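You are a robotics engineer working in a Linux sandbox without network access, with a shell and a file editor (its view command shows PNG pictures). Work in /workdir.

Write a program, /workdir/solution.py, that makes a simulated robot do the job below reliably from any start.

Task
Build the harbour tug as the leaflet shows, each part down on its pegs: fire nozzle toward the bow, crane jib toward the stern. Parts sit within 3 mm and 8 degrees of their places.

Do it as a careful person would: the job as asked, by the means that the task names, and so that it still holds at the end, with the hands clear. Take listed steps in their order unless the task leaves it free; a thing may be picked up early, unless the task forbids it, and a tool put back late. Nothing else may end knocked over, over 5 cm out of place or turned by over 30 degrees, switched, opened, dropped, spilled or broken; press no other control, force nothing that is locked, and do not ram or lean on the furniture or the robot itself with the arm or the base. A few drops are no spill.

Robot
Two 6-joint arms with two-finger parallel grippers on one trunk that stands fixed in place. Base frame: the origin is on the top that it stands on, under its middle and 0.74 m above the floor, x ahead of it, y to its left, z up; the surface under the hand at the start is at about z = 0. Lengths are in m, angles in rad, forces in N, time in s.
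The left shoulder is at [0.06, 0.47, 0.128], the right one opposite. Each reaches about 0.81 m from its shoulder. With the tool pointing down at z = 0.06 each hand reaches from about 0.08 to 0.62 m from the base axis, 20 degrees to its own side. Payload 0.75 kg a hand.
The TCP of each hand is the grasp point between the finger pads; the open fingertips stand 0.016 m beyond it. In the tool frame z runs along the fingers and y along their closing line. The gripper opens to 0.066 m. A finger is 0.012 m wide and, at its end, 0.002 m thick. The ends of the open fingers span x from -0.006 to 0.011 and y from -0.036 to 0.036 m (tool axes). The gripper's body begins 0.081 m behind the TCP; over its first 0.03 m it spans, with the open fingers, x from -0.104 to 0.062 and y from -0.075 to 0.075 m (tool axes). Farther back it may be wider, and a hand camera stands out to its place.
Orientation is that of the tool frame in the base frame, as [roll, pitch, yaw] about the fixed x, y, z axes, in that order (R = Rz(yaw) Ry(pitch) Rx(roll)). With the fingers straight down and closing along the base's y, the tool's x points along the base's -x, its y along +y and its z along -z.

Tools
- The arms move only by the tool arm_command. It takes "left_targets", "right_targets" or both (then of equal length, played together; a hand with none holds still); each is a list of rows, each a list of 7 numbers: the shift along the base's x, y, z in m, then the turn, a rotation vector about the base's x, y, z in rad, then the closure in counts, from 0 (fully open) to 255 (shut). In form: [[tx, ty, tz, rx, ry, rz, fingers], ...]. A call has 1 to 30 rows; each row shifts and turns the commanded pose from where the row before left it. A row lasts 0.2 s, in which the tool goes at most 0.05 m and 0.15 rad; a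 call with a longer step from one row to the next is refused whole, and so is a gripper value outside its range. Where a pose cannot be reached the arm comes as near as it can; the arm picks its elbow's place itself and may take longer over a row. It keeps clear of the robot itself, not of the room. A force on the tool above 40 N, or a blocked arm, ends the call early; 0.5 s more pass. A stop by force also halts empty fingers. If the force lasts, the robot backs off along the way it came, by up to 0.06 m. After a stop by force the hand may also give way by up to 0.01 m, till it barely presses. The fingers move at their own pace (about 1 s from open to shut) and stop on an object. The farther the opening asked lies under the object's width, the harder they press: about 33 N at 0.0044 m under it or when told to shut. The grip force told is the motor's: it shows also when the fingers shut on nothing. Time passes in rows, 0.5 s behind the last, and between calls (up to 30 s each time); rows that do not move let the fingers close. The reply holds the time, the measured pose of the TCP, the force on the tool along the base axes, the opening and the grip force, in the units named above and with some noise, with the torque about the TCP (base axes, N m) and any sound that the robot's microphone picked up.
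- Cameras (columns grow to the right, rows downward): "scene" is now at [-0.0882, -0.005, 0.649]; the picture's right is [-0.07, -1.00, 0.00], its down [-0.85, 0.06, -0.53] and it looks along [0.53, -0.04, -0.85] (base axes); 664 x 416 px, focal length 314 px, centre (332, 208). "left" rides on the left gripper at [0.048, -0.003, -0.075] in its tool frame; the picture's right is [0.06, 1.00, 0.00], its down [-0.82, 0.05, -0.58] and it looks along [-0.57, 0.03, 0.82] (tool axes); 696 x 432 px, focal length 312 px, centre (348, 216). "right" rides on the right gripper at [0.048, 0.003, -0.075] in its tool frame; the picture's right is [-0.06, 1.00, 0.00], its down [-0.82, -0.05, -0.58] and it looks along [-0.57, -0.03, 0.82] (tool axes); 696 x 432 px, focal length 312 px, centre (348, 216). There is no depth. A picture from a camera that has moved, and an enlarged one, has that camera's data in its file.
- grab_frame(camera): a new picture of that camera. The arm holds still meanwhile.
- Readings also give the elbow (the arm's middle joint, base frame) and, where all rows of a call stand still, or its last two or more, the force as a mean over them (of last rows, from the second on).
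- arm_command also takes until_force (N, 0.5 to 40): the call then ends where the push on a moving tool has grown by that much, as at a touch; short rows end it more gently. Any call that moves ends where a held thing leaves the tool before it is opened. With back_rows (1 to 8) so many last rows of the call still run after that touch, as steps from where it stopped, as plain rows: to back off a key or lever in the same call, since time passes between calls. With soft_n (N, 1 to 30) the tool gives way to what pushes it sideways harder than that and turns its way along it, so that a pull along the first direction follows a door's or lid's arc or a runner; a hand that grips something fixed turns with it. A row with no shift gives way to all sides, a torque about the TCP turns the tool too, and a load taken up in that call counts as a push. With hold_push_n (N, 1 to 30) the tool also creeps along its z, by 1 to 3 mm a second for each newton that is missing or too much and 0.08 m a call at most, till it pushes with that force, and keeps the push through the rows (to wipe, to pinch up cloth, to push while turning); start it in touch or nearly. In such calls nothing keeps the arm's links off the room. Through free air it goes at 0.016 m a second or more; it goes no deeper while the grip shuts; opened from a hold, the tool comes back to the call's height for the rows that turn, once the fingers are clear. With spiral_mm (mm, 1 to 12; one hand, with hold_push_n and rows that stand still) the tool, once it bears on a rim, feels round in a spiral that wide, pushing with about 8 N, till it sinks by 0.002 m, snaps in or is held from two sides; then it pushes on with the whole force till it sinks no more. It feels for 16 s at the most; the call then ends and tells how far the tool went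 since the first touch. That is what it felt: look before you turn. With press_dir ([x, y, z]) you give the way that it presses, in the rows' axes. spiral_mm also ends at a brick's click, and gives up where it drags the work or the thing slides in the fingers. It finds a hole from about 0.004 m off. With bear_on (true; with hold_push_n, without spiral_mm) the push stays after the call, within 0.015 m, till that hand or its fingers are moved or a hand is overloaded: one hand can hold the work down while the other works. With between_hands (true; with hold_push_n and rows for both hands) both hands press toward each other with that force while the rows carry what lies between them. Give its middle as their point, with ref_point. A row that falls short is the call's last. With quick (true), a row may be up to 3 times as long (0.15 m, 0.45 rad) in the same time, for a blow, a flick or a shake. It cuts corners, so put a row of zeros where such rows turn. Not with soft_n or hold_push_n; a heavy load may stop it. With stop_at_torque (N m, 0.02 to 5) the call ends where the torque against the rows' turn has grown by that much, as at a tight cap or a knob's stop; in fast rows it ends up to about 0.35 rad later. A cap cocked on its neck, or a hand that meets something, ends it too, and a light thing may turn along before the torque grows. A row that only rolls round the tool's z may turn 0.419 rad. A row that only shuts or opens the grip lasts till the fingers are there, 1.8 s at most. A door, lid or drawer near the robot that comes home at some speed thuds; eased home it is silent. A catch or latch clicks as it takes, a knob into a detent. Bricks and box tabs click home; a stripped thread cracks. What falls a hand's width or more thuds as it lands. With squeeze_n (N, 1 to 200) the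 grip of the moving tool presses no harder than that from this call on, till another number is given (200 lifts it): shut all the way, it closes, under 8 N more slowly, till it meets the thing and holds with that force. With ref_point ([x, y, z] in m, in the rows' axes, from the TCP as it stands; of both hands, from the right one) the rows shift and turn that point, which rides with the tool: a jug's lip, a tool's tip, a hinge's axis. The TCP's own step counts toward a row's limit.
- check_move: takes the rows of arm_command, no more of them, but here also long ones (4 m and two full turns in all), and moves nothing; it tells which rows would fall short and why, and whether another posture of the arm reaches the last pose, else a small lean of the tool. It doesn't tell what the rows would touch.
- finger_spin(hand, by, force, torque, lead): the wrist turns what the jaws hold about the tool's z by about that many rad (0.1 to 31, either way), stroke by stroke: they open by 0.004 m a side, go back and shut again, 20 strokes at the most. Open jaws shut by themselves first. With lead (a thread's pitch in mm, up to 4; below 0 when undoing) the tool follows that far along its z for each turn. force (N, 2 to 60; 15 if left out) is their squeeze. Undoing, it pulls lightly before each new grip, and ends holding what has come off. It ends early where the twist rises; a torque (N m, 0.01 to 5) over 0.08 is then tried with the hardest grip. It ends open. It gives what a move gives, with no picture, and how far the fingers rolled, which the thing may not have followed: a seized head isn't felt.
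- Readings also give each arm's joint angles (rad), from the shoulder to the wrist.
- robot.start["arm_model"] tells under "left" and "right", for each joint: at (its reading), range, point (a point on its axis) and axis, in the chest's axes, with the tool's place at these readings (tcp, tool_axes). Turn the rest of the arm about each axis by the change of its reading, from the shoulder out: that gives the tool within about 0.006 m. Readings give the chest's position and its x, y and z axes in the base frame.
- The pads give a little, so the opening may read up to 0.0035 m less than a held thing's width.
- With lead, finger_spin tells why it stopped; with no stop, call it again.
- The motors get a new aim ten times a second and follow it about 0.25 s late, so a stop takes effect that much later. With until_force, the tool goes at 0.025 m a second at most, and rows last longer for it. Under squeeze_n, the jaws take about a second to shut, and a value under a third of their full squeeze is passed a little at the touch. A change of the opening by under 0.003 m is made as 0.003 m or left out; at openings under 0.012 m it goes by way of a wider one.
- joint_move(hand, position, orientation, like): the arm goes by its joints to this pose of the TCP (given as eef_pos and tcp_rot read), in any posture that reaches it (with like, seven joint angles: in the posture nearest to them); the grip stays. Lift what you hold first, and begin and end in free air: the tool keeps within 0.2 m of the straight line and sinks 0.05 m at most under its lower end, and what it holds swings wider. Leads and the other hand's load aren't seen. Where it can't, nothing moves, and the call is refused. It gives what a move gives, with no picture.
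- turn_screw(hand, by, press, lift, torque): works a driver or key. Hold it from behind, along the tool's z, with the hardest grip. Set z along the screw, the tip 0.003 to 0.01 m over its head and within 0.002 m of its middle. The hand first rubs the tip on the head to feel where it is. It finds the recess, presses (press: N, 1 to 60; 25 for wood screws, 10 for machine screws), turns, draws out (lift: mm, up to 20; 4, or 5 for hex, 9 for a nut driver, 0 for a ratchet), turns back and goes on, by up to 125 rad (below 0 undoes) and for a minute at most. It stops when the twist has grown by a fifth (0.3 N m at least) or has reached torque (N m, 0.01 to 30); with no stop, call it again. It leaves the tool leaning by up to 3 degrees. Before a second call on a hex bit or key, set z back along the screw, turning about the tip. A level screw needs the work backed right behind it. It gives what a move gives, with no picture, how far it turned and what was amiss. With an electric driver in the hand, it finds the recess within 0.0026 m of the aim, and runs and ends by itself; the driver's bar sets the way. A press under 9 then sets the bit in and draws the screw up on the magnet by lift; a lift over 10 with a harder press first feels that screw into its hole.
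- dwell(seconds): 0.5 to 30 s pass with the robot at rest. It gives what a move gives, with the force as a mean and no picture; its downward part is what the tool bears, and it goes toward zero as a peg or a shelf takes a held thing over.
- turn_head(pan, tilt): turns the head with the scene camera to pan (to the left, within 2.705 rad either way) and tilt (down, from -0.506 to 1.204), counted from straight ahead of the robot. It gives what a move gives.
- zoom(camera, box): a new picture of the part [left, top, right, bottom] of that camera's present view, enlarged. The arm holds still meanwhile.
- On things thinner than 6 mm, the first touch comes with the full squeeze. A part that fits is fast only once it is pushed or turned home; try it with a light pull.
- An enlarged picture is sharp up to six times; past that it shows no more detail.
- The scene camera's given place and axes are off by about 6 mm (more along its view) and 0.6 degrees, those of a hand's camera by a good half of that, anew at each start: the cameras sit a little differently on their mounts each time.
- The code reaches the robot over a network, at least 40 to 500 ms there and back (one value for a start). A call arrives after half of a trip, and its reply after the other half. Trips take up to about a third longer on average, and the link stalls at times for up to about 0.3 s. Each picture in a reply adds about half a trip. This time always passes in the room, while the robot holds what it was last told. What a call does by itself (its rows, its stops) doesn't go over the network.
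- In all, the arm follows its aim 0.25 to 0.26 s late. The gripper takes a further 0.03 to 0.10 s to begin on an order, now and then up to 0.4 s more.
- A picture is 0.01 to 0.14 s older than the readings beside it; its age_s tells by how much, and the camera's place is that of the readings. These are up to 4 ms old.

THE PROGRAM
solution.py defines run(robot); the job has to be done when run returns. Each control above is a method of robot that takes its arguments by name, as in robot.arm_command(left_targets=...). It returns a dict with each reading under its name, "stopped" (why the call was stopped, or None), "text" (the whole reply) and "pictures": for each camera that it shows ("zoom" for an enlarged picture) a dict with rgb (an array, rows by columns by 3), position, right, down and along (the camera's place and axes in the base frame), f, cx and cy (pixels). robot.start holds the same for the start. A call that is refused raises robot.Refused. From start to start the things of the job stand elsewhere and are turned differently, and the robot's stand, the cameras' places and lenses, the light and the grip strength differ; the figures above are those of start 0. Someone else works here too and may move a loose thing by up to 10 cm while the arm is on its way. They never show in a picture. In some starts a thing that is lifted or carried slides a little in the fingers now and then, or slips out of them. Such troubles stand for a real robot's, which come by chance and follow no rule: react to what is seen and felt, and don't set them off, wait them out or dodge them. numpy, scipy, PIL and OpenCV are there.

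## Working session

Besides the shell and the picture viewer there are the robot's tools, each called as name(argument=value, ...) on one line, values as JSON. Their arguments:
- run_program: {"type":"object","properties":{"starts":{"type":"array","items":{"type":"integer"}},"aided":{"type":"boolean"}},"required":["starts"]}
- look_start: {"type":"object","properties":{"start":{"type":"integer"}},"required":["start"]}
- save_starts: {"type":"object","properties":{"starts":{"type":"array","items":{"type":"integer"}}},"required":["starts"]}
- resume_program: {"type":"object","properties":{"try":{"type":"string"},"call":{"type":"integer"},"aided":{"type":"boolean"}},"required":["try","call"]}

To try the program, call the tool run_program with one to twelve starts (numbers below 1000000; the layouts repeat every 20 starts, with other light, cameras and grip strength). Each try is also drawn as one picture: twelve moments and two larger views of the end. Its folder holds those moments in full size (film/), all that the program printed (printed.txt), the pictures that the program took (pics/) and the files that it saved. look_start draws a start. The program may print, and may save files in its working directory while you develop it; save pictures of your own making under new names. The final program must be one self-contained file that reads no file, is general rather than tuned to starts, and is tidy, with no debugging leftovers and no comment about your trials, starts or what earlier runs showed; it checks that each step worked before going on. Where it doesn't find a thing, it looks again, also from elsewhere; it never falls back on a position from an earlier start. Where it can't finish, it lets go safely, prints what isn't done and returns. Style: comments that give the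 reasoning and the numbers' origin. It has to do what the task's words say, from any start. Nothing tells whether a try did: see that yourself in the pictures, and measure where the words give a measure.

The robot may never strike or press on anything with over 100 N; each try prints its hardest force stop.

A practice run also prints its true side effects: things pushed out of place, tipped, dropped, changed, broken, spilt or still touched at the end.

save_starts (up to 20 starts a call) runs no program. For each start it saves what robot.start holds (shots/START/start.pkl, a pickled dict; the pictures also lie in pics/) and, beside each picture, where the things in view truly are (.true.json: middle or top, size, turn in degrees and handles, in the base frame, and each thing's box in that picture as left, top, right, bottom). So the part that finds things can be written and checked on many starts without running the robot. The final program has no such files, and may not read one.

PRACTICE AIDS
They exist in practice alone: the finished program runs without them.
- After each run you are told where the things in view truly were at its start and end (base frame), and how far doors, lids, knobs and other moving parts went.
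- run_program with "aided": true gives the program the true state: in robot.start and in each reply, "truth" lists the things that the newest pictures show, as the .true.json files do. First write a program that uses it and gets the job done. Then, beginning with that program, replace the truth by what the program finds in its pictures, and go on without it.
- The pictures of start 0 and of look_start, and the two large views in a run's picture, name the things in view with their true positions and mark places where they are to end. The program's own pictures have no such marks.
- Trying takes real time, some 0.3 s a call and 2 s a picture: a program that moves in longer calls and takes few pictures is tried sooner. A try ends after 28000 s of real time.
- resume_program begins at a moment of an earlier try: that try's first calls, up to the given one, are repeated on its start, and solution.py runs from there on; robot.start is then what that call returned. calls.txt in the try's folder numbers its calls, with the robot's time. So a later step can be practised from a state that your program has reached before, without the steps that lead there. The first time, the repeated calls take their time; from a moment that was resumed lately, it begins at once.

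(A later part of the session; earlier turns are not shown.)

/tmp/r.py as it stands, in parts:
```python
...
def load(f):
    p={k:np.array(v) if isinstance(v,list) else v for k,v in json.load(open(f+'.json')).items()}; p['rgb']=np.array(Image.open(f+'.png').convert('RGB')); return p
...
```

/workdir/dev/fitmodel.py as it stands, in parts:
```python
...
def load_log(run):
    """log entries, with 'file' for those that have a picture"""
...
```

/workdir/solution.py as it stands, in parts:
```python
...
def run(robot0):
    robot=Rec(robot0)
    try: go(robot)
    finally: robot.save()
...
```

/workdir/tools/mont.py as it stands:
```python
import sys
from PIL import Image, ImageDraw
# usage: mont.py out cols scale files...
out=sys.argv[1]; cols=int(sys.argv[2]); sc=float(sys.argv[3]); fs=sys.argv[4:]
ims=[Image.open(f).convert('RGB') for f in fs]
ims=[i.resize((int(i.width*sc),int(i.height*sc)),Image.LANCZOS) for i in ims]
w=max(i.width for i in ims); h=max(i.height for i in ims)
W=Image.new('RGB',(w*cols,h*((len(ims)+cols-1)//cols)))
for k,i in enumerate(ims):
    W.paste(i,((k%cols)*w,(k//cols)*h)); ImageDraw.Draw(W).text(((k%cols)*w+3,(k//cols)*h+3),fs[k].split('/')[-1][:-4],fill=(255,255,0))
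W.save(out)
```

```bash
cd /workdir && cat src/20_paint.py src/30_vision.py && cat dev/base.py dev/kin.py
```

```text
PAINTS = {k: None for k in 'yellow black brown blue tan grey white red orange peg glass roofing deck finger'.split()}
PAINT_INDEX = {name: k for k, name in enumerate(PAINTS)}

# --------------------------------------------------------------------------
# Vision: shapes are fitted to pictures by their edges.
# --------------------------------------------------------------------------

class Picture:
    """A picture with its lens; `read` is the camera's pose as the robot gives it."""

    def __init__(self, data):
        self.rgb = np.asarray(data["rgb"], np.float32)
        self.f = float(data["f"])
        # The robot counts from the picture's corner, arrays from a pixel's middle.
        self.centre = np.array([data["cx"], data["cy"]], float) - 0.5
        self.size = np.array(self.rgb.shape[1::-1])
        axes = np.array([data["right"], data["down"], data["along"]], float).T
        self.read = pose(1000 * np.array(data["position"]), Rotation.from_matrix(axes).as_matrix())
        self._blurred = {}

    def project(self, points):
        """Pixels of points that are given in the camera's frame."""
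        points = np.asarray(points)
        return self.f * points[..., :2] / np.maximum(points[..., 2:], 1) + self.centre

    def ray(self, pixel):
        return np.append((np.asarray(pixel) - self.centre) / self.f, 1)

    def inside(self, pixels, border=2):
        return np.all((pixels >= border) & (pixels <= self.size - 1 - border), axis=-1)

    def colours(self, pixels, blur):
        """The colours at a 2-D array of pixels, blurred by so many pixels."""
        blur = round(max(blur, 0.5) * 4) / 4
        if blur not in self._blurred:
            self._blurred[blur] = cv2.GaussianBlur(self.rgb, (0, 0), blur)
        return cv2.remap(self._blurred[blur], pixels.astype(np.float32), None,
                         cv2.INTER_LINEAR, borderMode=cv2.BORDER_REPLICATE)


def hidden_by(things, points, margin):
    """Which points (camera frame) the things, each a (shape, pose), cover."""
    hidden = np.zeros(len(points), bool)
    for shape, T in things:
        back = inverse(T)
        hidden |= shape.hides(back[:3, 3], carry(back, points), margin)
    return hidden


class Edges:
    """The visible edge points of a shape at the pose T in a camera's frame."""

    def __init__(self, shape, T, picture, step, covers=(), margin=0.7):
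        eye = inverse(T)[:3, 3]
        points, edge, share, face, rim = shape.outline(eye, step)
        seen = carry(T, points)
        keep = np.flatnonzero((seen[:, 2] > 20) & picture.inside(picture.project(seen), 3))
        keep = keep[~shape.hides(eye, points[keep])]
        keep = keep[~hidden_by(covers, seen[keep], margin)]
        self.picture = picture
        self.points, self.edge, self.share = points[keep], edge[keep], share[keep]
        self.rim, self.paint = rim[keep], shape.paints[face[keep]]
        self.pixels = picture.project(seen[keep])
        self.scale = picture.f / seen[keep, 2]
        span = unit(shape.ends[self.edge, 1] - shape.ends[self.edge, 0])
        self.along = unit(picture.project(carry(T, self.points + 0.1 * span)) - self.pixels)
        self.out = self.along[:, ::-1] * (1, -1)
        inner = shape.middles[face[keep]] - self.points
        inner -= span * np.sum(inner * span, 1, keepdims=True)
        inward = picture.project(carry(T, self.points + 0.1 * unit(inner))) - self.pixels
        self.out[np.sum(inward * self.out, 1) > 0] *= -1

    def offsets(self, T):
        """How far each point has moved outward at the pose T, in pixels."""
        return np.sum((self.picture.project(carry(T, self.points)) - self.pixels) * self.out, 1)

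    def slopes(self, T):
        """The change of the offsets with a small twist in the shape's frame."""
        seen = carry(T, self.points)
        depth = seen[:, 2:]
        pull = np.hstack([self.out, -np.sum(self.out * seen[:, :2], 1, keepdims=True) / depth])
        pull = (self.picture.f / depth * pull) @ T[:3, :3]
        return np.hstack([pull, np.cross(self.points, pull)])

    def search(self, reach, blur):
        """Finds the picture's edges within a reach (pixels) across each point.

        Keeps the best few for each point: their offsets and their strengths.
        """
        pitch = max(0.5, blur / 1.5)
        half = int(reach / pitch) + 3
        ticks = np.arange(-half, half + 1) * pitch
        across = self.pixels[:, None] + ticks[:, None] * self.out[:, None]
        side = self.along[:, None] * max(1.0, 1.2 * blur)
        before, middle, after = (self.picture.colours(across + k * side, blur) for k in (-1, 0, 1))
        colour = (before + middle + after) / 3
        rise = np.linalg.norm(colour[:, 2:] - colour[:, :-2], axis=2) / (2 * pitch)
        drift = np.linalg.norm(after - before, axis=2)[:, 2:-2] / (2 * max(1.0, 1.2 * blur))
        left, peak, right = rise[:, :-2], rise[:, 1:-1], rise[:, 2:]
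        place = ticks[2:-2] + pitch * (left - right) / np.minimum(2 * (left - 2 * peak + right), -1e-6)
        # A step's height is its steepest rise times 2.5 widths of its blur,
        # of which the lens gives about 0.8 pixels. An edge that runs askew
        # to the shape's is something else's.
        height = (peak - drift).clip(min=0) * 2.5 * math.hypot(blur, 0.8)
        contrast = height / (colour[:, 2:-2].mean(2) + 40)
        strength = contrast ** 2 / (contrast ** 2 + 0.15 ** 2)
        strength *= (peak > left) & (peak >= right) & self.picture.inside(across[:, 2:-2], 1)
        best = np.argsort(-strength, axis=1)[:, :5]
        self.found = np.take_along_axis(place, best, 1).clip(-2 * reach, 2 * reach)
        self.strength = np.take_along_axis(strength, best, 1)

    def match(self, T, sigma):
        """Shares each point out among the edges near it, or none of them.

        Gives each point's mean miss in pixels and the weight that it has.
        """
        miss = self.found - self.offsets(T)[:, None]
        likely = self.strength * np.exp(-0.5 * (miss / sigma) ** 2)
        total = likely.sum(1)
        return (likely * miss).sum(1) / (total + 1e-9), total / (total + 0.15)


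import numpy as np, pickle, json, time
from scipy.spatial.transform import Rotation as Rot
def Rz(a): return Rot.from_euler('z',a).as_matrix()
DOWN=np.diag([-1.,1,-1])
def proj(p,P):
    d=np.atleast_2d(P)-p['position']; z=d@p['along']
    return np.stack([p['cx']+p['f']*(d@p['right'])/z, p['cy']+p['f']*(d@p['down'])/z],-1)
def ground(p,u,v,z=0):
    d=p['along']+p['right']*(u-p['cx'])/p['f']+p['down']*(v-p['cy'])/p['f']
    return p['position']+d*(z-p['position'][2])/d[2]
class Rec:
    """records every call"""
    def __init__(s,robot):
        s.r=robot; s.log=[]; s.n=0; s.start=robot.start; s.Refused=robot.Refused; s.tag=None
        s.log.append(dict(n=0,name='start',kw={},res=s.strip(robot.start)))
    def strip(s,r):
        o={k:v for k,v in r.items() if k!='pictures'}
        o['pictures']={c:{k:v for k,v in p.items() if k!='rgb'} for c,p in r.get('pictures',{}).items()}
        return o
    def __getattr__(s,name):
        f=getattr(s.r,name)
        def g(**kw):
            s.n+=1
            try: r=f(**kw)
            except s.Refused as e:
                s.log.append(dict(n=s.n,name=name,kw=kw,res=None,err=str(e),tag=s.tag)); raise
            s.log.append(dict(n=s.n,name=name,kw=kw,res=s.strip(r),tag=s.tag)); return r
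        return g
    def save(s): pickle.dump(s.log,open('log.pkl','wb'))
def zoom_at(robot,cam,p,P,k):
    h,w=p['rgb'].shape[:2]; u,v=proj(p,P)[0]; a,b=w/k/2,h/k/2
    u=np.clip(u,a,w-a); v=np.clip(v,b,h-b)
    return robot.zoom(camera=cam,box=[float(u-a),float(v-b),float(u+a),float(v+b)])
def jm(robot,hand,P,R,like=None):
    kw={} if like is None else dict(like=like)
    return robot.joint_move(hand=hand,position=[float(x) for x in P],orientation=[float(x) for x in Rot.from_matrix(R).as_euler('xyz')],**kw)
from fitmodel import *
L1,L2,L3=305.8,300.0,199.7
def ik(T,h):
    """waist, upper-arm elevation, forearm elevation rel, roll, pitch, roll"""
    sh=np.array([60,470 if h=='left' else -470,128.])
    w=T[:3,3]-L3*T[:3,2]-sh; q1=math.atan2(w[1],w[0]); r=math.hypot(w[0],w[1]); d=np.linalg.norm(w)
    bend=math.acos(np.clip((d*d-L1*L1-L2*L2)/(2*L1*L2),-1,1))
    q2=math.pi/2-math.atan2(w[2],r)-math.atan2(L2*math.sin(bend),L1+L2*math.cos(bend))
    R=(rotation((0,0,q1))@rotation((0,q2+bend,0))).T@T[:3,:3]
    a,b,c=Rotation.from_matrix(R).as_euler('ZYZ')
    return np.array([q1,q2,bend,a,b,c])
def fk(q,h):
    sh=np.array([60,470 if h=='left' else -470,128.])
    R1=rotation((0,0,q[0])); R2=R1@rotation((0,q[1],0)); R3=R2@rotation((0,q[2],0))
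    R=R3@rotation((0,0,q[3]))@rotation((0,q[4],0))@rotation((0,0,q[5]))
    return pose(sh+L1*R2[:,2]+L2*R3[:,2]+L3*R[:,2],R)
```

```bash
cd /workdir && cat dev/fitmodel.py && cat dev/models3.txt dev/hull3.txt dev/finger.txt
```

```text
"""offline: fit shape parameters (numbers marked ~) to many views"""
import sys,re,json,pickle,glob; sys.path[:0]=['/workdir','/workdir/dev']
from tug import *
import tug
from PIL import Image
def loadpic(f):
    f=f[:-4] if f.endswith('.png') else f
    p=json.load(open(f+'.json')); p['rgb']=np.array(Image.open(f+'.png').convert('RGB')); P=Picture(p); P.file=f; return P
NUM=re.compile(r'~(-?[0-9.]+)')
class Model:
    def __init__(s,text,solid=True,env=None):
        s.text=text; s.p=np.array([float(x) for x in NUM.findall(text)]); s.p0=s.p.copy(); s.solid=solid; s.env=env or {}
        c=itertools.count(); t=NUM.sub(lambda m:'_p[%d]'%next(c),text)
        body,_,defs=t.partition('@')
        s.code=compile(defs.strip()+'\n_out='+body.strip(),'m','exec')
    def shape(s,p=None,solid=None):
        g=dict(vars(tug)); g.update(s.env); g['_p']=s.p if p is None else p; exec(s.code,g); return Shape(g['_out'],s.solid if solid is None else solid)
    def source(s,nd=2):
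        c=itertools.count(); return NUM.sub(lambda m:'~%g'%round(s.p[next(c)],nd),s.text)
def read_models(f): return {l.split(':')[0]:l.split(':',1)[1].strip() for l in open(f) if l.strip()}
def coarse(shape,T,pic,reach,yaws=(0,),px=0.45,covers=()):
    """search over image shifts and yaws"""
    c=carry(T,shape.middle); k=min(1,(c[2]/pic.f)/px)
    im=cv2.resize(cv2.GaussianBlur(pic.rgb,(0,0),0.7/k),None,fx=k,fy=k,interpolation=cv2.INTER_AREA)
    gx=cv2.Sobel(im,cv2.CV_32F,1,0)/8; gy=cv2.Sobel(im,cv2.CV_32F,0,1)/8; L=(im.mean(2)+40)**2
    A,B,C=(gx*gx).sum(2)/L,(gx*gy).sum(2)/L,(gy*gy).sum(2)/L
    R=int(reach/px); maps=[]
    for a in np.arange(12)*np.pi/12:
        cs,sn=np.cos(a),np.sin(a); g=np.sqrt((A*cs*cs+2*B*cs*sn+C*sn*sn).clip(0)); t=np.sqrt((A*sn*sn-2*B*cs*sn+C*cs*cs).clip(0))
        g=(g-t).clip(0)*3; maps.append(np.pad(g*g/(g*g+0.2**2),R+1))
    best=None
    for y in yaws:
        T1=T@upright(0,0,0,y); e=Edges(shape,T1,pic,max(1.0,shape.radius/25),covers)
        if len(e.points)<10: continue
        q=np.round((e.pixels+0.5)*k-0.5).astype(int); o=np.round(np.arctan2(e.out[:,1],e.out[:,0])/np.pi*12).astype(int)%12
        S=sum(maps[b][v+1:v+2*R+2,u+1:u+2*R+2] for (u,v),b in zip(q,o))/(len(q)+20)
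        v,u=np.unravel_index(S.argmax(),S.shape)
        if best is None or S.max()>best[0]:
            r0=pic.ray(pic.project(c)); r1=pic.ray(pic.project(c)+(np.array([u,v])-R)/k)
            best=(S.max(),pose(turn=rotation(np.cross(unit(r0),unit(r1))))@T1,y)
    return best
def bundle(M,views,sigmas=(0.8,0.6,0.4,0.3,0.2,0.15,0.1,0.1),free=True,psig=1.5,step=0.5,verbose=True,its=4):
    """views: dicts pics,T,T0,cov, covers"""
    n=len(M.p)
    for sg in sigmas:
        E=[]; cache={}
        def get(env):
            key=tuple(sorted(env.items()))
            if key not in cache:
                M.env.update(env); sh=M.shape()
                cache[key]=sh,(np.stack([(M.shape(M.p+1e-3*np.eye(n)[j],False).ends-sh.ends)/1e-3 for j in range(n)],-1) if free else None)
            return cache[key]
        for v in views:
            es=[]
            for pic in v['pics']:
                sh,D=get(getattr(pic,'env',{}))
                e=Edges(sh,v['T'],pic,step,getattr(pic,'covers',v.get('covers',())))
                if len(e.points)<10: continue
                sc=np.median(e.scale); e.sg=max(sg*sc,0.5); e.search(3*e.sg+1,min(max(0.6,e.sg*0.4),3)); e.p0=e.points.copy()
                if free: e.D=D[e.edge,0]*(1-e.share)[:,None,None]+D[e.edge,1]*e.share[:,None,None]
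                es.append(e)
            E.append(es)
        dp=np.zeros(n)
        for it in range(its):
            Hp=np.eye(n)/psig**2; gp=-(M.p+dp-M.p0)/psig**2; keep=[]
            for v,es in zip(views,E):
                I=np.linalg.inv(v['cov']); H=I.copy(); g=-I@untwist(inverse(v['T0'])@v['T']); B=np.zeros((6,n)); ws=[];rs=[]
                for e in es:
                    if free: e.points=e.p0+e.D@dp
                    r,w=e.match(v['T'],e.sg); J=e.slopes(v['T']); ws.append(w); rs.append(r/e.scale); w=w/e.sg**2*0.3
                    H+=J.T@(J*w[:,None]); g+=J.T@(w*r)
                    if free:
                        Jp=np.einsum('ij,ijk->ik',J[:,:3],e.D); Hp+=Jp.T@(Jp*w[:,None]); gp+=Jp.T@(w*r); B+=J.T@(Jp*w[:,None])
                Hi=np.linalg.inv(H); keep.append((Hi,g,B)); Hp-=B.T@Hi@B; gp-=B.T@Hi@g
                if ws: w=np.concatenate(ws); v['q']=w.mean(); v['rms']=np.sqrt((w*np.concatenate(rs)**2).sum()/(w.sum()+1e-9)); v['C']=Hi
                else: v['q']=0; v['rms']=0
            d=np.linalg.solve(Hp,gp) if free else np.zeros(n); dp+=d
            for v,(Hi,g,B) in zip(views,keep): v['T']=v['T']@twist(Hi@(g-B@d))
        M.p=M.p+dp
    if verbose: print('q',' '.join('%.2f'%v['q'] for v in views[:24]),'rms %.3f'%np.mean([v['rms'] for v in views]))
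def overlay(shape,T,pic,size=None,covers=(),step=None,pad=1.15):
    im=pic.rgb.clip(0,255).astype(np.uint8); e=Edges(shape,T,pic,step or shape.radius/45,covers)
    if size:
        q=pic.project(carry(T,shape.corners)); c=(q.min(0)+q.max(0))/2; k=size/((q.max(0)-q.min(0)).max()*pad); A=np.array([[k,0,size/2-k*c[0]],[0,k,size/2-k*c[1]]])
        im=cv2.warpAffine(im,A,(size,size),flags=cv2.INTER_CUBIC); px=e.pixels*k+A[:,2]
    else: px=e.pixels; im=im.copy()
    im=(255*(im/255.)**0.75).astype(np.uint8)
    for p,r in zip(px,e.rim):
        u,v=np.round(p).astype(int)
        if 0<=u<im.shape[1] and 0<=v<im.shape[0]: im[v,u]=(255,0,255) if r else (0,255,255)
    return im
def sheet(ims,cols,out):
    h=max(i.shape[0] for i in ims); w=max(i.shape[1] for i in ims); W=np.zeros((h*((len(ims)+cols-1)//cols),w*cols,3),np.uint8)
    for k,i in enumerate(ims): W[k//cols*h:k//cols*h+i.shape[0],k%cols*w:k%cols*w+i.shape[1]]=i
    Image.fromarray(W).save(out)
def load_log(run):
    """log entries, with 'file' for those that have a picture"""
    run=glob.glob(f'/workdir/runs/{run}*')[0]
    L=pickle.load(open(run+'/log.pkl','rb'))
    files=sorted([f for f in glob.glob(run+'/pics/*.png') if not f.split('/')[-1].startswith('000')],key=lambda f:int(f.split('/')[-1].split('_')[0]))
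    E=[e for e in L[1:] if e['res'] and e['res']['pictures']]
    assert len(E)==len(files),(len(E),len(files))
    for e,f in zip(E,files): e['file']=f
    return L
def tool_of(res,h): return pose(1000*np.array(res[h+'_eef_pos']),Rotation.from_euler('xyz',res[h+'_tcp_rot']).as_matrix())
bollard: [block('yellow',22,13,0,~10,2,0.6)]+[lathe('black',[(r,z0),(r,z1),(R,z2),(R,z3)],(s*x,0,0)) for r,R,x,z0,z1,z2,z3 in [(~3.2,~4.2,~6,9.5,~17,~18,~19)] for s in (1,-1)]
deck hatch: [block('brown',26,32,0,h,2,0.6) for h in [~12]]+[block('black',~21,0.6,11,12.05,at=(0,y,0)) for y in (-9,-3,3,9)]
towing post: [block('black',15,38,0,~10,2,0.6)]+[lathe('black',[(r,9.5),(r,h)],(0,s*y,0)) for r,y,h in [(~4.5,~11,~27)] for s in (1,-1)]+[lathe('black',[(r,-l),(r,l)],(0,0,z),(0,1,0)) for r,l,z in [(~3,~19,~20)]]
towing winch: [block('blue',28,44,0,~10,2,0.6)]+[p for R,y0,y1,r,z in [(~12,~17,~21,~8.6,~18)] for p in [lathe('blue',[(R,y0),(R,y1)],(0,0,z),(0,s,0)) for s in (1,-1)]+[lathe('tan',[(r,-y0),(r,y0)],(0,0,z),(0,1,0))]]
crane post: [block('orange',20,16,0,~10,2,0.6),block('orange',16,13,9.5,h,3),block('peg',10,7,h,h+7,0,1.3)] @ h=~36
smoke stack: [block('yellow',20,15,0,a,r),block('black',20,15,a,~35,r,~1.1)]+[lathe('grey',[(q,34),(q,h)],(s*x,0,0)) for s in (1,-1)] @ a=~26;r=~5;q=~2.6;h=~40;x=~4
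fire nozzle: [block('red',~15,14,0,~12,2,0.6),lathe('red',[(r,11),(r,~19),(~2,~21)]),lathe('red',[(q,0),(q,~11),(~1.6,~18)],(0,0,~18),(1,0,~0.4))] @ r=~4;q=~2.7
roof: [block('red',~50,~46,0,h,~5,0.6),block('peg',10,7,h,h+7,0,1.3)] @ h=~10
wheelhouse: [block('white',42,40,0,h,~3,0.6),block('peg',20,14,h,h+7,0,1.3)]+[block('glass',a,40.3,z0,z1,at=(k*p,0,0)) for k in (-1,0,1)]+[block('glass',42.3,a,z0,z1,at=(0,k*p,0)) for k in (-1,0,1)] @ h=~25;a=~9.4;p=~11.5;z0=~11.8;z1=~22
lifeboat: [block('grey',~30,~15,0,~10,2,0.6),loft('orange',[(~34,~11,4,9.5),(46,19,r,~16),(46,19,r,~18),(~32,~10,~4,23)])] @ r=~9
mast: [block('white',18,18,0,~11,2,0.6),loft('white',[(~13,~13,~2,10.5),(12,12,2,h)]),block('peg',6,9,h,h+7,0,1.3),block('white',3,2*y,~36,z)]+[block('yellow',3,3,z,z+3,at=(0,s*~17,0)) for s in (1,-1)] @ h=~44;y=~19;z=~39
radar: [block('blue',~14,~16,0,~11,2,0.6),block('blue',6,38,~11.5,~16,1,0.5)]
[block('peg',a,b,0,7,0,1.3,at=(x,y,0)) for a,b,x,y in [(12,18,-158,0),(7,24,-114,0),(12,26,-70,0),(11,9,-60,48),(19,8,-70,-48),(16,16,-10,0),(10,10,70,0),(9,20,130,0)]+[(a,b,x,s*y) for a,b,x,y in [(13,6,-140,44),(16,7,30,48)] for s in (1,-1)]]+[lathe('peg',[(4,0),(4,5.7),(2.7,7)],(168,0,0))]+[('black',np.array([ring(0,-2),ring(0,h),ring(w,h),ring(w,0)]))] @ h=~0.435;w=~3.486;B=~66.1;xb=~49.179;xs=~-128.674;eb=~0.829;fb=~1.143;es=~0.747;fs=~0.747;Lb=~189.983;Ls=~189.947;A=np.linspace(0,np.pi/2,17);half=lambda i:[(xb+(Lb-i-xb)*np.cos(a)**eb,(B-i)*np.sin(a)**fb) for a in A]+[(xs-(Ls-i+xs)*np.cos(a)**es,(B-i)*np.sin(a)**fs) for a in A[::-1]];ring=lambda i,z:[(x,y,z) for x,y in half(i)]+[(x,-y,z) for x,y in half(i)[-2:0:-1]][('finger',np.array([[[x*1,s*(gap/2+y),z] for x,y in ((b,d),(a,d),(a,c),(b,c))[::s]] for a,b,c,d,z in [(~-19.58,~16.15,~4.57,~22.42,-30),(2.5-w,2.5+w,c0,c0+th,16)]]))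 for s in (1,-1)] @ w=~4.95;c0=~-0.15;th=~1.61
```

```bash
cd /workdir && cat solution.py && cat dev/an3.py dev/fit2.py && ls start0/pics pics shots/0 shots/0/pics && cat shots/0/pics/*scene*.true.json | head -c 2500
```

```text
import sys; sys.path.insert(0,'/workdir/dev')
from base import *
def run(robot0):
    robot=Rec(robot0)
    try: go(robot)
    finally: robot.save()
def like(hand,P,roll=0):
    sy=0.47 if hand=='left' else -0.47
    return [(np.arctan2(P[1]-sy,P[0]-0.06))*(-1 if hand=='left' else 1),0.2,0,1.5,0,1.4,roll]
def go(robot):
    home={'left':[0.3,0.47,0.3],'right':[0.3,-0.47,0.3]}
    Ry=lambda a:Rot.from_euler('y',a).as_matrix()
    # fingers seen by the other hand
    P=[0.25,-0.08,0.22]
    jm(robot,'right',P,DOWN,like('right',P))
    Q=[0.25,0.07,0.19]
    jm(robot,'left',Q,Rz(-np.pi/2)@Ry(-0.8)@DOWN,like('left',Q))
    for c in (0,140):
        robot.tag=None
        robot.arm_command(right_targets=[[0,0,0,0,0,0,c]]*3)
        for a in (0,0.8,1.57,2.4,3.14,-0.8):
            robot.tag=('finger',c,a)
            try: r=jm(robot,'right',P,Rz(a)@DOWN,like('right',P))
            except robot.Refused: continue
            p=robot.grab_frame(camera='left')['pictures']['left']
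            zoom_at(robot,'left',p,np.array(r['right_eef_pos'])+[0,0,0.022],2.2)
    jm(robot,'right',P,DOWN,like('right',P))
    jm(robot,'left',home['left'],DOWN,like('left',home['left']))
    for c in (0,40,80,120,160,200,255,0):
        robot.tag=('own',c)
        robot.arm_command(right_targets=[[0,0,0,0,0,0,c]]*6,left_targets=[[0,0,0,0,0,0,c]]*6)
        for h in ('left','right'):
            robot.grab_frame(camera=h); robot.zoom(camera=h,box=[174,80,522,296])
    rng=np.random.default_rng(0)
    for hand in ('right','left'):
        for k in range(22):
            P=[rng.uniform(0.19,0.31),rng.uniform(-0.28,0.03) if hand=='right' else rng.uniform(-0.05,0.1),rng.uniform(0.10,0.2)]
            a=rng.uniform(-np.pi,np.pi)
            robot.tag=('hull',hand,P,a)
            try: r=jm(robot,hand,P,Rz(a)@DOWN,like(hand,P))
            except robot.Refused: continue
            robot.dwell(seconds=0.5)
            robot.grab_frame(camera=hand); robot.zoom(camera=hand,box=[174,0,522,216])
        if hand=='right':
            P=[0.25,-0.12,0.125]; robot.tag=None
            jm(robot,hand,P,DOWN,like(hand,P))
            for ax in (0,1,2,5):
                for s in [1]*5+[-1]*10+[1]*5:
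                    row=[0]*7; row[ax]=s*(0.002 if ax<3 else 0.015)
                    robot.tag=('step',ax,s)
                    robot.arm_command(right_targets=[row]); robot.grab_frame(camera=hand)
        robot.tag=None
        robot.arm_command(**{hand+'_targets':[[0,0,0.03,0,0,0,0]]*3})
        jm(robot,hand,home[hand],DOWN,like(hand,home[hand]))
from kin import *
from scipy.optimize import least_squares
np.set_printoptions(suppress=True,linewidth=170,precision=2)
V=[v for v in pickle.load(open('views3.pkl','rb')) if v['tag'][0]=='hull' and v['q']>0.45]
off={'left':np.array([1.9,-4.4,2.8]),'right':np.array([3.0,0.7,0.9])}
for v in V:
    h=v['hand']; v['Tr']=tool_of(v['last'],h); v['qq']=ik(v['Tr'],h); v['mount']=inverse(v['Tr'])@loadpic(v['files'][0]).read
for h in off:
    m=np.array([untwist(inverse([u for u in V if u['hand']==h][0]['mount'])@v['mount']) for v in V if v['hand']==h]); print('mount scatter',m.std(0)*[1,1,1,1000,1000,1000])
def res(x,flex):
    W=upright(249+x[0],-117+x[1],66+x[3],-92*DEG+x[2]*DEG); out=[]
    for v in V:
        h=v['hand']; p=x[4:18] if h=='left' else x[18:32]; q=v['qq']+p[:6]*DEG
        q[1]+=p[12]*DEG*(np.sin(q[1])+0.6*np.sin(q[1]+q[2])); q[2]+=p[13]*DEG*np.sin(q[1]+q[2])
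        cam=fk(q,h)@twist(p[6:12]*[1,1,1,DEG,DEG,DEG])@pose(-(off[h]-[1.5,0,0]))@v['mount']
        d=untwist(inverse(cam)@W@inverse(v['T'])); out.append(d/[0.2,0.2,0.2,.06*DEG,.06*DEG,.06*DEG])
    pr=np.r_[.5,.5,.5,.3,np.tile([3]*6+[1,1,1,.3,.3,.3]+[flex]*2,2)]
    return np.r_[np.ravel(out),x/pr]
for flex in (1e-3,1):
    r=least_squares(res,np.zeros(32),args=(flex,)); print(r.x[:4],'\nL',r.x[4:18],'\nR',r.x[18:]); e=r.fun[:-32].reshape(-1,6)*[.2,.2,.2,.06,.06,.06]; print('rms',e.std(0),'max',np.abs(e).max(0))
from fitmodel import *
L=load_log('006')
src="""[('finger',np.array([[[x*1,s*(gap/2+y),z] for x,y in ((b,d),(a,d),(a,c),(b,c))[::s]] for a,b,c,d,z in [(~-19.6,~16.2,~4.5,~22,-30),(2.5-w,2.5+w,c0,c0+th,16)]])) for s in (1,-1)] @ w=~5;c0=~-0.1;th=~1.6"""
M=Model(src,env={'gap':65.9})
_sh=M.shape
def shape(p=None,solid=None):
    sh=_sh(p,solid); cut=sh.ends[:,:,2].max(1)<-29; sh.sharp&=~cut; sh.convex&=~cut; return sh
M.shape=shape
views=[];last=None
for e in L[1:]:
    if e['res'] and 'right_eef_pos' in e['res']: last=e['res']
    if e['name']=='zoom' and e['tag'] and e['tag'][0]=='finger':
        pic=loadpic(e['file']); pic.env={'gap':1000*last['right_opening']}; M.env.update(pic.env)
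        T=inverse(pic.read)@tool_of(last,'right')
        s,T,_=coarse(M.shape(),T,pic,25,np.array([-4,0,4])*DEG,px=0.7)
        views.append(dict(pics=[pic],T=T,T0=T,cov=spread(6,3)))
no=len(views)
for h in ('left','right'):
    pics=[]
    for e in L[1:]:
        if e['res'] and 'right_eef_pos' in e['res']: last=e['res']
        if e['name']=='zoom' and e['tag'] and e['tag'][0]=='own' and e['kw']['camera']==h and e['tag'][1]<170:
            pic=loadpic(e['file']); pic.env={'gap':1000*last[h+'_opening']}; pics.append(pic); T0=inverse(pic.read)@tool_of(last,h)
    M.env.update(pics[0].env); s,T,_=coarse(M.shape(),T0,pics[0],8)
    views.append(dict(pics=pics,T=T,T0=T0,cov=spread(3,0.35)))
for st in range(20):
    S=pickle.load(open(f'/workdir/shots/{st}/start.pkl','rb'))
    for h in ('left','right'):
        pic=Picture(S['pictures'][h]); pic.env={'gap':65.9}; M.env.update(pic.env); T0=inverse(pic.read)@tool_of(S,h)
        s,T,_=coarse(M.shape(),T0,pic,9); views.append(dict(pics=[pic],T=T,T0=T0,cov=spread(3,0.35)))
bundle(M,views,sigmas=(2,1.5,1),free=False)
bundle(M,views,sigmas=(1,1,1,0.8,0.6,0.4,0.3,0.2,0.15,0.1),psig=1)
print(M.source())
np.set_printoptions(suppress=True,linewidth=150)
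D=np.array([untwist(inverse(v['T'])@v['T0']@inverse(v['T0'])@inverse(inverse(v['T0']))@inverse(v['T0'])@v['T0']) for v in views[no:]])
D=np.array([np.r_[inverse(v['T'])[:3,3]-inverse(v['T0'])[:3,3],rotation_vector(v['T'][:3,:3].T@v['T0'][:3,:3])/DEG] for v in views[no:]])
print(D.mean(0).round(2),D.std(0).round(2),np.abs(D).max(0).round(2)); print([round(v['q'],2) for v in views[no:]])
print(np.array([np.r_[inverse(v['T0'])[:3,3],Rotation.from_matrix(inverse(v['T0'])[:3,:3]).as_euler('xyz',degrees=True),v['pics'][0].f] for v in views[no+2:no+18]]).round(1))
ims=[]
for v,k in [(views[0],0),(views[1],0),(views[2],0),(views[-1],0),(views[-1],4),(views[-2],2)]:
    M.env.update(v['pics'][k].env); ims.append(overlay(M.shape(),v['T'],v['pics'][k],step=0.7))
sheet(ims,3,'/tmp/a.png')
open('finger.txt','w').write(M.source())
pics:

shots/0:
pics
start.pkl

shots/0/pics:
000_left.json
000_left.png
000_left.true.json
000_right.json
000_right.png
000_right.true.json
000_scene.json
000_scene.png
000_scene.true.json

start0/pics:
000_left.json
000_left.png
000_right.json
000_right.png
000_scene.json
000_scene.png
{"time_s": 0.0, "things": [{"name": "tug hull", "centre": [0.201, -0.052, 0.037], "size": [0.38, 0.132, 0.073], "yaw": -103.0, "tilt": 0, "foot_top_z": [0.0, 0.073], "box": [255, 199, 441, 281]}, {"name": "deckhouse", "centre": [0.417, 0.391, 0.017], "size": [0.13, 0.052, 0.033], "yaw": -70.0, "tilt": 0, "foot_top_z": [0.0, 0.033], "box": [133, 161, 193, 198]}, {"name": "towing winch", "centre": [0.273, -0.347, 0.015], "size": [0.028, 0.044, 0.03], "yaw": 118.0, "tilt": 0, "foot_top_z": [0.0, 0.03], "box": [456, 199, 480, 222]}, {"name": "towing post", "centre": [0.198, 0.285, 0.014], "size": [0.015, 0.038, 0.028], "yaw": -139.0, "tilt": 0, "foot_top_z": [0.0, 0.028], "box":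 [181, 249, 203, 267]}, {"name": "deck hatch", "centre": [0.373, -0.239, 0.006], "size": [0.026, 0.032, 0.012], "yaw": 98.0, "tilt": 0, "foot_top_z": [0.0, 0.012], "box": [406, 173, 421, 187]}, {"name": "anchor windlass", "centre": [0.227, 0.231, 0.012], "size": [0.018, 0.036, 0.023], "yaw": -41.0, "tilt": 0, "foot_top_z": [0.0, 0.023], "box": [210, 236, 228, 253]}, {"name": "capstan", "centre": [0.358, -0.392, 0.011], "size": [0.015, 0.015, 0.022], "yaw": -45.0, "tilt": 0, "foot_top_z": [0.0, 0.022], "box": [471, 176, 480, 185]}, {"name": "bollard", "centre": [0.22, 0.411, 0.01], "size": [0.022, 0.013, 0.019], "yaw": -146.0, "tilt": 0, "foot_top_z": [0.0, 0.019], "box": [131, 247, 142, 259]}, {"name": "bollard", "centre": [0.423, -0.162, 0.01], "size": [0.022, 0.013, 0.019], "yaw": 164.0, "tilt": 0, "foot_top_z": [0.0, 0.019], "box": [377, 160, 384, 172]}, {"name": "life raft", "centre": [0.105, -0.34, 0.011], "size": [0.026, 0.014, 0.022], "yaw": -79.0, "tilt": 0, "foot_top_z": [0.0, 0.022], "box": [479, 275, 496, 286]}, {"name": "life raft", "centre": [0.398, 0.215, 0.011], "size": [0.026, 0.014, 0.022], "yaw": 126.0, "tilt": 0, "foot_top_z": [0.0, 0.022], "box": [227, 176, 239, 188]}, {"name": "lifeboat", "centre": [0.303, -0.417, 0.012], "size": [0.046, 0.019, 0.023], "yaw": 125.0, "tilt": 0, "foot_top_z": [0.0, 0.023], "box": [485, 190, 502, 206]}, {"name": "crane post", "centre": [0.047, 0.095, 0.022], "size": [0.02, 0.016, 0.043], "yaw": 138.0, "tilt": 0, "foot_top_z": [0.0, 0.043], "box": [270, 316, 284, 331]}, {"name": "crane jib", "centre": [0.295, 0.425, 0.012], "size": [0.064, 0.015, 0.024], "yaw": 39.0, "tilt": 0, "foot_top_z": [0.0, 0.024], "box": [128, 212, 143, 231]}, {"name": "smoke stack", "centre": [0.28, 0.185, 0.02], "size": [0.02, 0.015, 0.04], "yaw":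 48.0, "tilt"
```

View /workdir/start0/pics/000_scene.png

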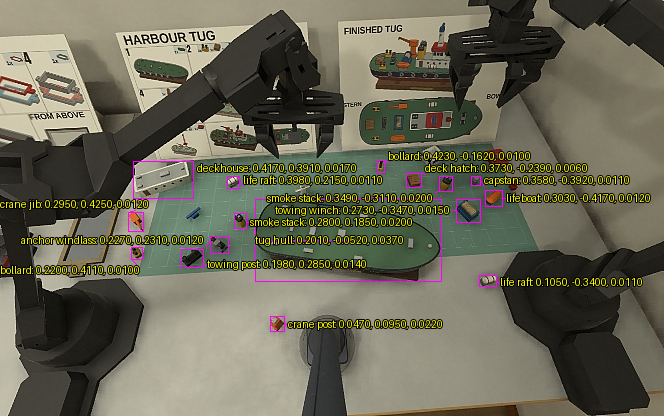

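View /workdir/start0/pics/000_left.png

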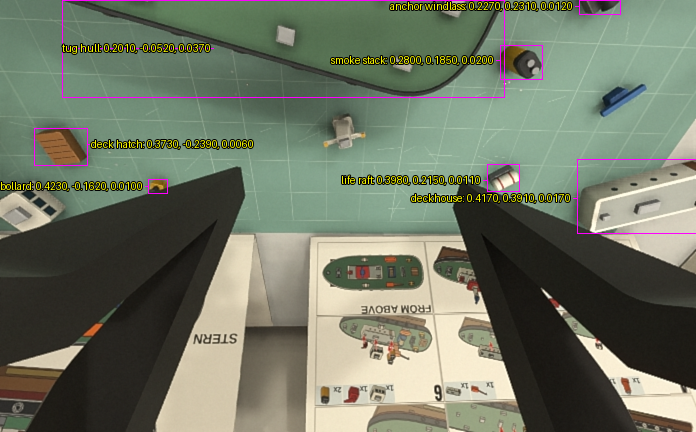

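```bash
cd /workdir && cat dev/models1a.txt && cat dev/fit1.py && python3 -c "
import pickle
S=pickle.load(open('shots/0/start.pkl','rb'))
print(S.keys()); print(S['text'][:1500]); print(S['arm_model']['left'])
"
```

```text
bollard: [block('yellow',22,13,0,~9.88,~2.14,~0.53)]+[lathe('black',[(r,z0),(r,z1),(R,z2),(R,z3)],(s*x,0,0)) for r,R,x,z0,z1,z2,z3 in [(~3.16,~4.16,~5.97,8.5,~17.63,~18.85,~18.81)] for s in (1,-1)]
deck hatch: [block('brown',26,32,0,h,~2.23,~0.52) for h in [~11.76]]+[block('black',~21.05,0.6,11,~11.83,at=(0,y,0)) for y in (~-8.96,~-2.98,~3,~8.98)]
towing post: [block('black',15,38,0,~9.81,~2.13,~0.53)]+[lathe('black',[(r,8.5),(r,h)],(0,s*y,0)) for r,y,h in [(~4.47,~10.99,~26.78)] for s in (1,-1)]+[lathe('black',[(r,-l),(r,l)],(0,0,z),(0,1,0)) for r,l,z in [(~2.96,~18.98,~19.78)]]
towing winch: [block('blue',28,44,0,~9.8,~2.14,~0.54)]+[p for R,y0,y1,r,z in [(~11.92,~16.95,~21.01,~8.63,~17.85)] for p in [lathe('blue',[(R,y0),(R,y1)],(0,0,z),(0,s,0)) for s in (1,-1)]+[lathe('tan',[(r,-y0),(r,y0)],(0,0,z),(0,1,0))]]
anchor windlass: [block('grey',18,36,0,~9.93,2,0.6),block('grey',~13.91,~9.91,8.5,~22.48,~1.91,0.8)]+[lathe('black',[(a,y0),(b,y1),(c,y2),(d,y3)],(0,0,z),(0,s,0)) for a,y0,b,y1,c,y2,d,y3,z in [(~5.94,5,~3.95,~8.89,~3.93,~12.99,~5.93,~16.97,~15.93)] for s in (1,-1)]
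capstan: [lathe('grey',[(7.5,0),(7.5,~10.77),(~6,~12),(~4.47,~14.73),(~4.7,~18),(~7.03,~19.74),(~5.01,~21.78)])]
life raft: [block('grey',~25.82,~13.96,0,~9.82,~2.1,~0.56)]+[p for r,l,r2,z,x,w in [(~6.51,~10.93,~3.82,~14.77,~5.94,~1.03)] for p in [lathe('white',[(r2,-13),(r,-l),(r,l),(r2,13)],(0,0,z),(1,0,0))]+[lathe('red',[(r+0.1,-w),(r+0.1,w)],(s*x,0,z),(1,0,0)) for s in (1,-1)]]
lifeboat: [block('grey',~29.72,~15.27,0,~13.06,2,0.6),loft('orange',[(~32,~9,4,9.5),(46,19,r,~18),(46,19,r,~18.01),(~31.85,~10.08,~3.97,23)])] @ r=~9.02
crane post: [block('orange',20,16,0,~9.84,~2.06,~0.4),loft('orange',[(~16,~12.98,~3.1,8.5),(~15.98,~12.97,~3.07,h)]),block('peg',~9.97,~7.02,h,~42.91,0,~1.3)] @ h=~35.89
crane jib: [block('orange',~27.86,15,0,~13.78,~2.28,0.6),lathe('orange',[(~3.52,0),(~2.17,l)],(-11,0,z),(-1,0,k),facets=6),block('black',~2.22,2,~13.86,~20.99,at=(~-48.27,0,0))] @ l=~40.34;z=~9.21;k=~0.32
smoke stack: [block('yellow',20,15,0,a,r),block('black',20,15,a,~34.97,r,~1.06)]+[lathe('grey',[(q,34),(q,h)],(s*x,0,0)) for s in (1,-1)] @ a=~25.97;r=~5.07;q=~2.61;h=~39.96;x=~3.98
fire nozzle: [block('red',~14.9,14,0,~11.61,~1.93,~0.53),lathe('red',[(r,10.5),(r,~18.78),(~2.02,~20.88)]),lathe('red',[(q,0),(q,~10.92),(~1.57,~17.88)],(0,0,~17.7),(1,0,~0.39))] @ r=~4.01;q=~2.71
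radar: [block('blue',14,16,0,~10.93,2,0.6),block('blue',~5.99,~37.76,~11.61,~15.75,~1.12,0.5)]
mast: [block('white',~18.08,~18.08,0,~10.99,2,0.6),loft('white',[(~12.95,~12.78,~1.65,10),(~12.05,~12,~2.04,h)]),block('peg',~6,~9.01,h,~51.25,0,1.3),block('white',~2.93,2*y,~36.38,z)]+[block('yellow',w,w,z,z+w,at=(0,s*(y-~1.92),0)) for s in (1,-1)] @ h=~44.2;y=~18.85;z=~38.88;w=~2.95
roof: [block('red',~51.27,~47.15,0,h,~5.35,0.6),block('peg',~10.28,~7.23,h,~17.16,0,1.3)] @ h=~9.99
wheelhouse: [block('white',l,w,0,h,~3.25,0.6),block('peg',~20.28,~14.26,h,~32.22,0,1.3)]+[block('glass',a,w+0.3,z0,z1,at=(k*p,0,0)) for k in (-1,0,1)]+[block('glass',l+0.3,b,z0,z1,at=(0,k*q,0)) for k in (-1,0,1)] @ l=~42.73;w=~40.63;h=~25.19;a=~9.55;b=~9.55;p=~11.65;q=~11.67;z0=~11.78;z1=~22.28
deckhouse: [block('white',130,52,0,h,5,0.6),block('roofing',~119.57,~43.85,h-1,h+0.3),block('peg',~22.03,~12.04,h,t,0,1.3,at=(~9.95,0,0)),block('peg',~8.03,~6.01,h,t,0,1.3,at=(~53.87,0,0))]+[block('peg',a,b,h,t,0,1.3,at=(x,s*y,0)) for s in (1,-1)]+[block('brown',~11.26,52.3,~1.35,~21.92,at=(~-44.41,0,0))]+[lathe('glass',[(r,-26.15),(r,26.15)],(x0+k*dx,0,z),(0,1,0)) for k in range(4)] @ h=~25.73;t=~32.71;a=~9.96;b=~6.03;x=~-49.87;y=~14.94;r=~3.21;x0=~-19.96;dx=~19.96;z=~15.76
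from fitmodel import *
L=pickle.load(open('/workdir/runs/005_start6/log.pkl','rb'))
truth=L[0]['res']['truth']
extra={'wheelhouse':(381,-32),'mast':(373,-186),'roof':(391,-268),'radar':(51,222),'fire nozzle':(70,-329)}
by=pickle.load(open('/tmp/by.pkl','rb')); by['fire nozzle']=by.pop('nozzle')
MS=read_models(sys.argv[1]); names=sys.argv[2:] or list(MS); ims=[]
try: store=pickle.load(open('/workdir/dev/views1.pkl','rb'))
except: store={}
for n in names:
    M=Model(MS[n]); sh=M.shape(); views=[]
    yaw=None
    for f in by[n]:
        pic=loadpic('/workdir/'+f)
        if n in extra: cand=[(np.array(extra[n],float),None)]
        else: cand=[(np.array(t['centre'][:2])*1000,t['yaw']*DEG) for t in truth if t['name']==n]
        c,y=min(cand,key=lambda cy:np.linalg.norm(pic.project(carry(inverse(pic.read),[*cy[0],10]))-pic.size/2)+np.linalg.norm(pic.read[:2,3]-cy[0]))
        if y is None:
            if yaw is None:
                S=0; ys=np.arange(0,360 if n=='fire nozzle' else 180,6)*DEG; ps=[loadpic('/workdir/'+g) for g in by[n][1:4]]
                yaw=ys[np.argmax([sum(coarse(sh,inverse(p.read)@upright(*c,0,a),p,14)[0] for p in ps) for a in ys])]; print(n,'yaw',yaw/DEG)
            y=yaw
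        W=upright(*c,0,y)@pose((-sh.middle[0],0,0))
        T=inverse(pic.read)@W
        s,T,dy=coarse(sh,T,pic,14,np.array([-4,0,4])*DEG)
        views.append(dict(pics=[pic],T=T,T0=T,cov=spread(4,(1.5,1.5,3)),file=f))
    bundle(M,views,sigmas=(0.8,0.6),free=False,verbose=False)
    bundle(M,views)
    print(n+':',M.source(1)); MS[n]=M.source()
    store[n]=[{k:v[k] for k in ('T','T0','cov','file')} for v in views]
    sh=M.shape(); ims+=[overlay(sh,v['T'],v['pics'][0],400) for v in views[1:4]]+[np.zeros((400,400,3),np.uint8)]*(4-len(views))
pickle.dump(store,open('/workdir/dev/views1.pkl','wb'))
open('/workdir/dev/models1.txt','w').write(''.join(f'{k}: {v}\n' for k,v in MS.items()))
for g in range(0,len(ims),18): sheet(ims[g:g+18],6,f'/tmp/o{g//18}.png')
dict_keys(['stopped', 'text', 'clock', 'left_eef_pos', 'left_tcp_rot', 'left_force', 'left_moment', 'left_opening', 'left_finger_force', 'left_joint angles', 'left_elbow', 'right_eef_pos', 'right_tcp_rot', 'right_force', 'right_moment', 'right_opening', 'right_finger_force', 'right_joint angles', 'right_elbow', 'chest position', 'chest axes', 'head pan, tilt', 'pictures', 'arm_model'])
clock: 0.0
left_eef_pos: [0.2864, 0.0337, 0.2404]
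left_tcp_rot: [3.126, -0.009, 3.138]
left_force: [-0.2, 0.2, 0.1]
left_moment: [0.01, -0.02, -0.02]
left_opening: 0.066
left_finger_force: 0.1
left_joint angles: [1.093, 0.553, 0.0, 0.717, 0.002, 1.887, 1.087]
left_elbow: [0.1562, 0.285, 0.352]
right_eef_pos: [0.3176, -0.2723, 0.299]
right_tcp_rot: [-3.133, -0.01, -3.14]
right_force: [0.4, 0.4, -0.5]
right_moment: [0.02, -0.02, 0.01]
right_opening: 0.066
right_finger_force: 0.0
right_joint angles: [0.654, -0.082, 0.0, 1.428, 0.0, 1.81, 0.653]
right_elbow: [0.0881, -0.4491, 0.432]
chest position: [0.0001, -0.0001, 0.1281]
chest axes: [[1.0, 0.0004, 0.0], [-0.0004, 1.0, 0.0], [0.0, 0.0, 1.0]]
head pan, tilt: [-0.068, 1.012]
{'at': [1.0917, 0.55362, 0.0, 0.7182, 0.00122, 1.8874, 1.08717], 'range': [[-3.05433, 3.05433], [-1.81514, 1.22173], [0.0, 0.0], [0.03491, 3.10669], [-3.05433, 3.05433], [-1.8326, 2.19911], [-3.05433, 3.05433]], 'point': [[0.06, 0.47, -0.048], [0.06, 0.47, 0.0], [0.06, 0.47, 0.0], [0.156, 0.2851, 0.2239], [0.2441, 0.1155, 0.2828], [0.2882, 0.0306, 0.3123], [0.2872, 0.0322, 0.2075]], 'axis': [[0.0, 0.0, -1.0], [0.8874, 0.4609, 0.0], [0.0, 0.0, 0.0], [0.8874, 0.4609, 0.0], [-0.4405, 0.8481, -0.2945], [0.8876, 0.4606, -0.0012], [0.0092, -0.0151, 0.9998]], 'slides': [False, False, False, False, False, False, False], 'tcp': [0.2864, 0.0337, 0.1126], 'tool_axes': [[-1.0, 0.0041, 0.0085], [0.0042, 0.9999, 0.0151], [-0.0084, 0.0151, -0.9999]]}
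```

```bash
cd /workdir && python3 -c "
import sys; sys.path.insert(0,'dev')
from fitmodel import *
L=load_log('006')
fs=[e['file'] for e in L[1:] if e['name']=='grab_frame' and e['tag'] and e['tag'][0]=='finger']
print(fs)
import subprocess; subprocess.run(['python3','tools/mont.py','/tmp/a.png','2','1']+fs[:4])
print([e for e in L if e['name']=='arm_command'][-1]['res']['text'])
print([e for e in L if e['name']=='joint_move'][-1]['res']['text'])
"
```

```text
['/workdir/runs/006_start6/pics/006_left.png', '/workdir/runs/006_start6/pics/009_left.png', '/workdir/runs/006_start6/pics/012_left.png', '/workdir/runs/006_start6/pics/016_left.png', '/workdir/runs/006_start6/pics/019_left.png', '/workdir/runs/006_start6/pics/023_left.png', '/workdir/runs/006_start6/pics/027_left.png', '/workdir/runs/006_start6/pics/030_left.png', '/workdir/runs/006_start6/pics/034_left.png', '/workdir/runs/006_start6/pics/037_left.png', '/workdir/runs/006_start6/pics/040_left.png', '/workdir/runs/006_start6/pics/044_left.png']
clock: 260.1
left_eef_pos: [0.2254, -0.0232, 0.2314]
left_tcp_rot: [-3.136, 0.017, -1.162]
left_force: [-2.8, 8.1, -2.2]
left_moment: [-0.23, -0.01, 0.0]
left_opening: 0.0659
left_finger_force: 0.0
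left_joint angles: [1.248, 0.801, 0.0, 0.295, -0.005, 2.063, -3.058]
left_elbow: [0.1411, 0.2261, 0.2939]
left hand out of reach, approached as far as the arm can: row 2 (row 2: joint 6 at its end (1 is at the shoulder); short by 0.008 m and 0.0 rad)
right_eef_pos: [0.3004, -0.4699, 0.2965]
right_tcp_rot: [-3.141, -0.014, 3.14]
right_force: [0.3, -0.3, -0.5]
right_moment: [0.03, 0.02, 0.03]
right_opening: 0.0659
right_finger_force: 0.0
right_joint angles: [0.0, -0.358, 0.0, 1.705, 0.0, 1.808, 0.0]
right_elbow: [0.0111, -0.47, 0.4298]
left joints allow a turn about the tool's z of: [0.0, -6.109]
chest position: [-0.0, -0.0001, 0.1279]
chest axes: [[1.0, 0.0, 0.0], [0.0, 1.0, 0.0], [0.0, 0.0, 1.0]]
head pan, tilt: [-0.005, 0.986]
clock: 263.3
left_eef_pos: [0.3013, 0.4696, 0.2969]
left_tcp_rot: [-3.141, -0.019, 3.136]
left_force: [5.2, -0.1, 5.1]
left_moment: [0.03, 0.26, -0.02]
left_opening: 0.0659
left_finger_force: 0.1
left_joint angles: [0.002, -0.351, 0.0, 1.698, -0.002, 1.813, -0.005]
left_elbow: [0.013, 0.4701, 0.4301]
right_eef_pos: [0.3004, -0.4699, 0.2965]
right_tcp_rot: [-3.141, -0.014, 3.14]
right_force: [1.2, 0.4, 0.3]
right_moment: [0.02, -0.02, 0.01]
right_opening: 0.0659
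right_finger_force: 0.1
right_joint angles: [0.0, -0.358, 0.0, 1.705, 0.0, 1.808, 0.0]
right_elbow: [0.0111, -0.47, 0.4298]
chest position: [-0.0, -0.0001, 0.1279]
chest axes: [[1.0, 0.0, 0.0], [0.0, 1.0, 0.0], [0.0, 0.0, 1.0]]
head pan, tilt: [-0.005, 0.986]
```

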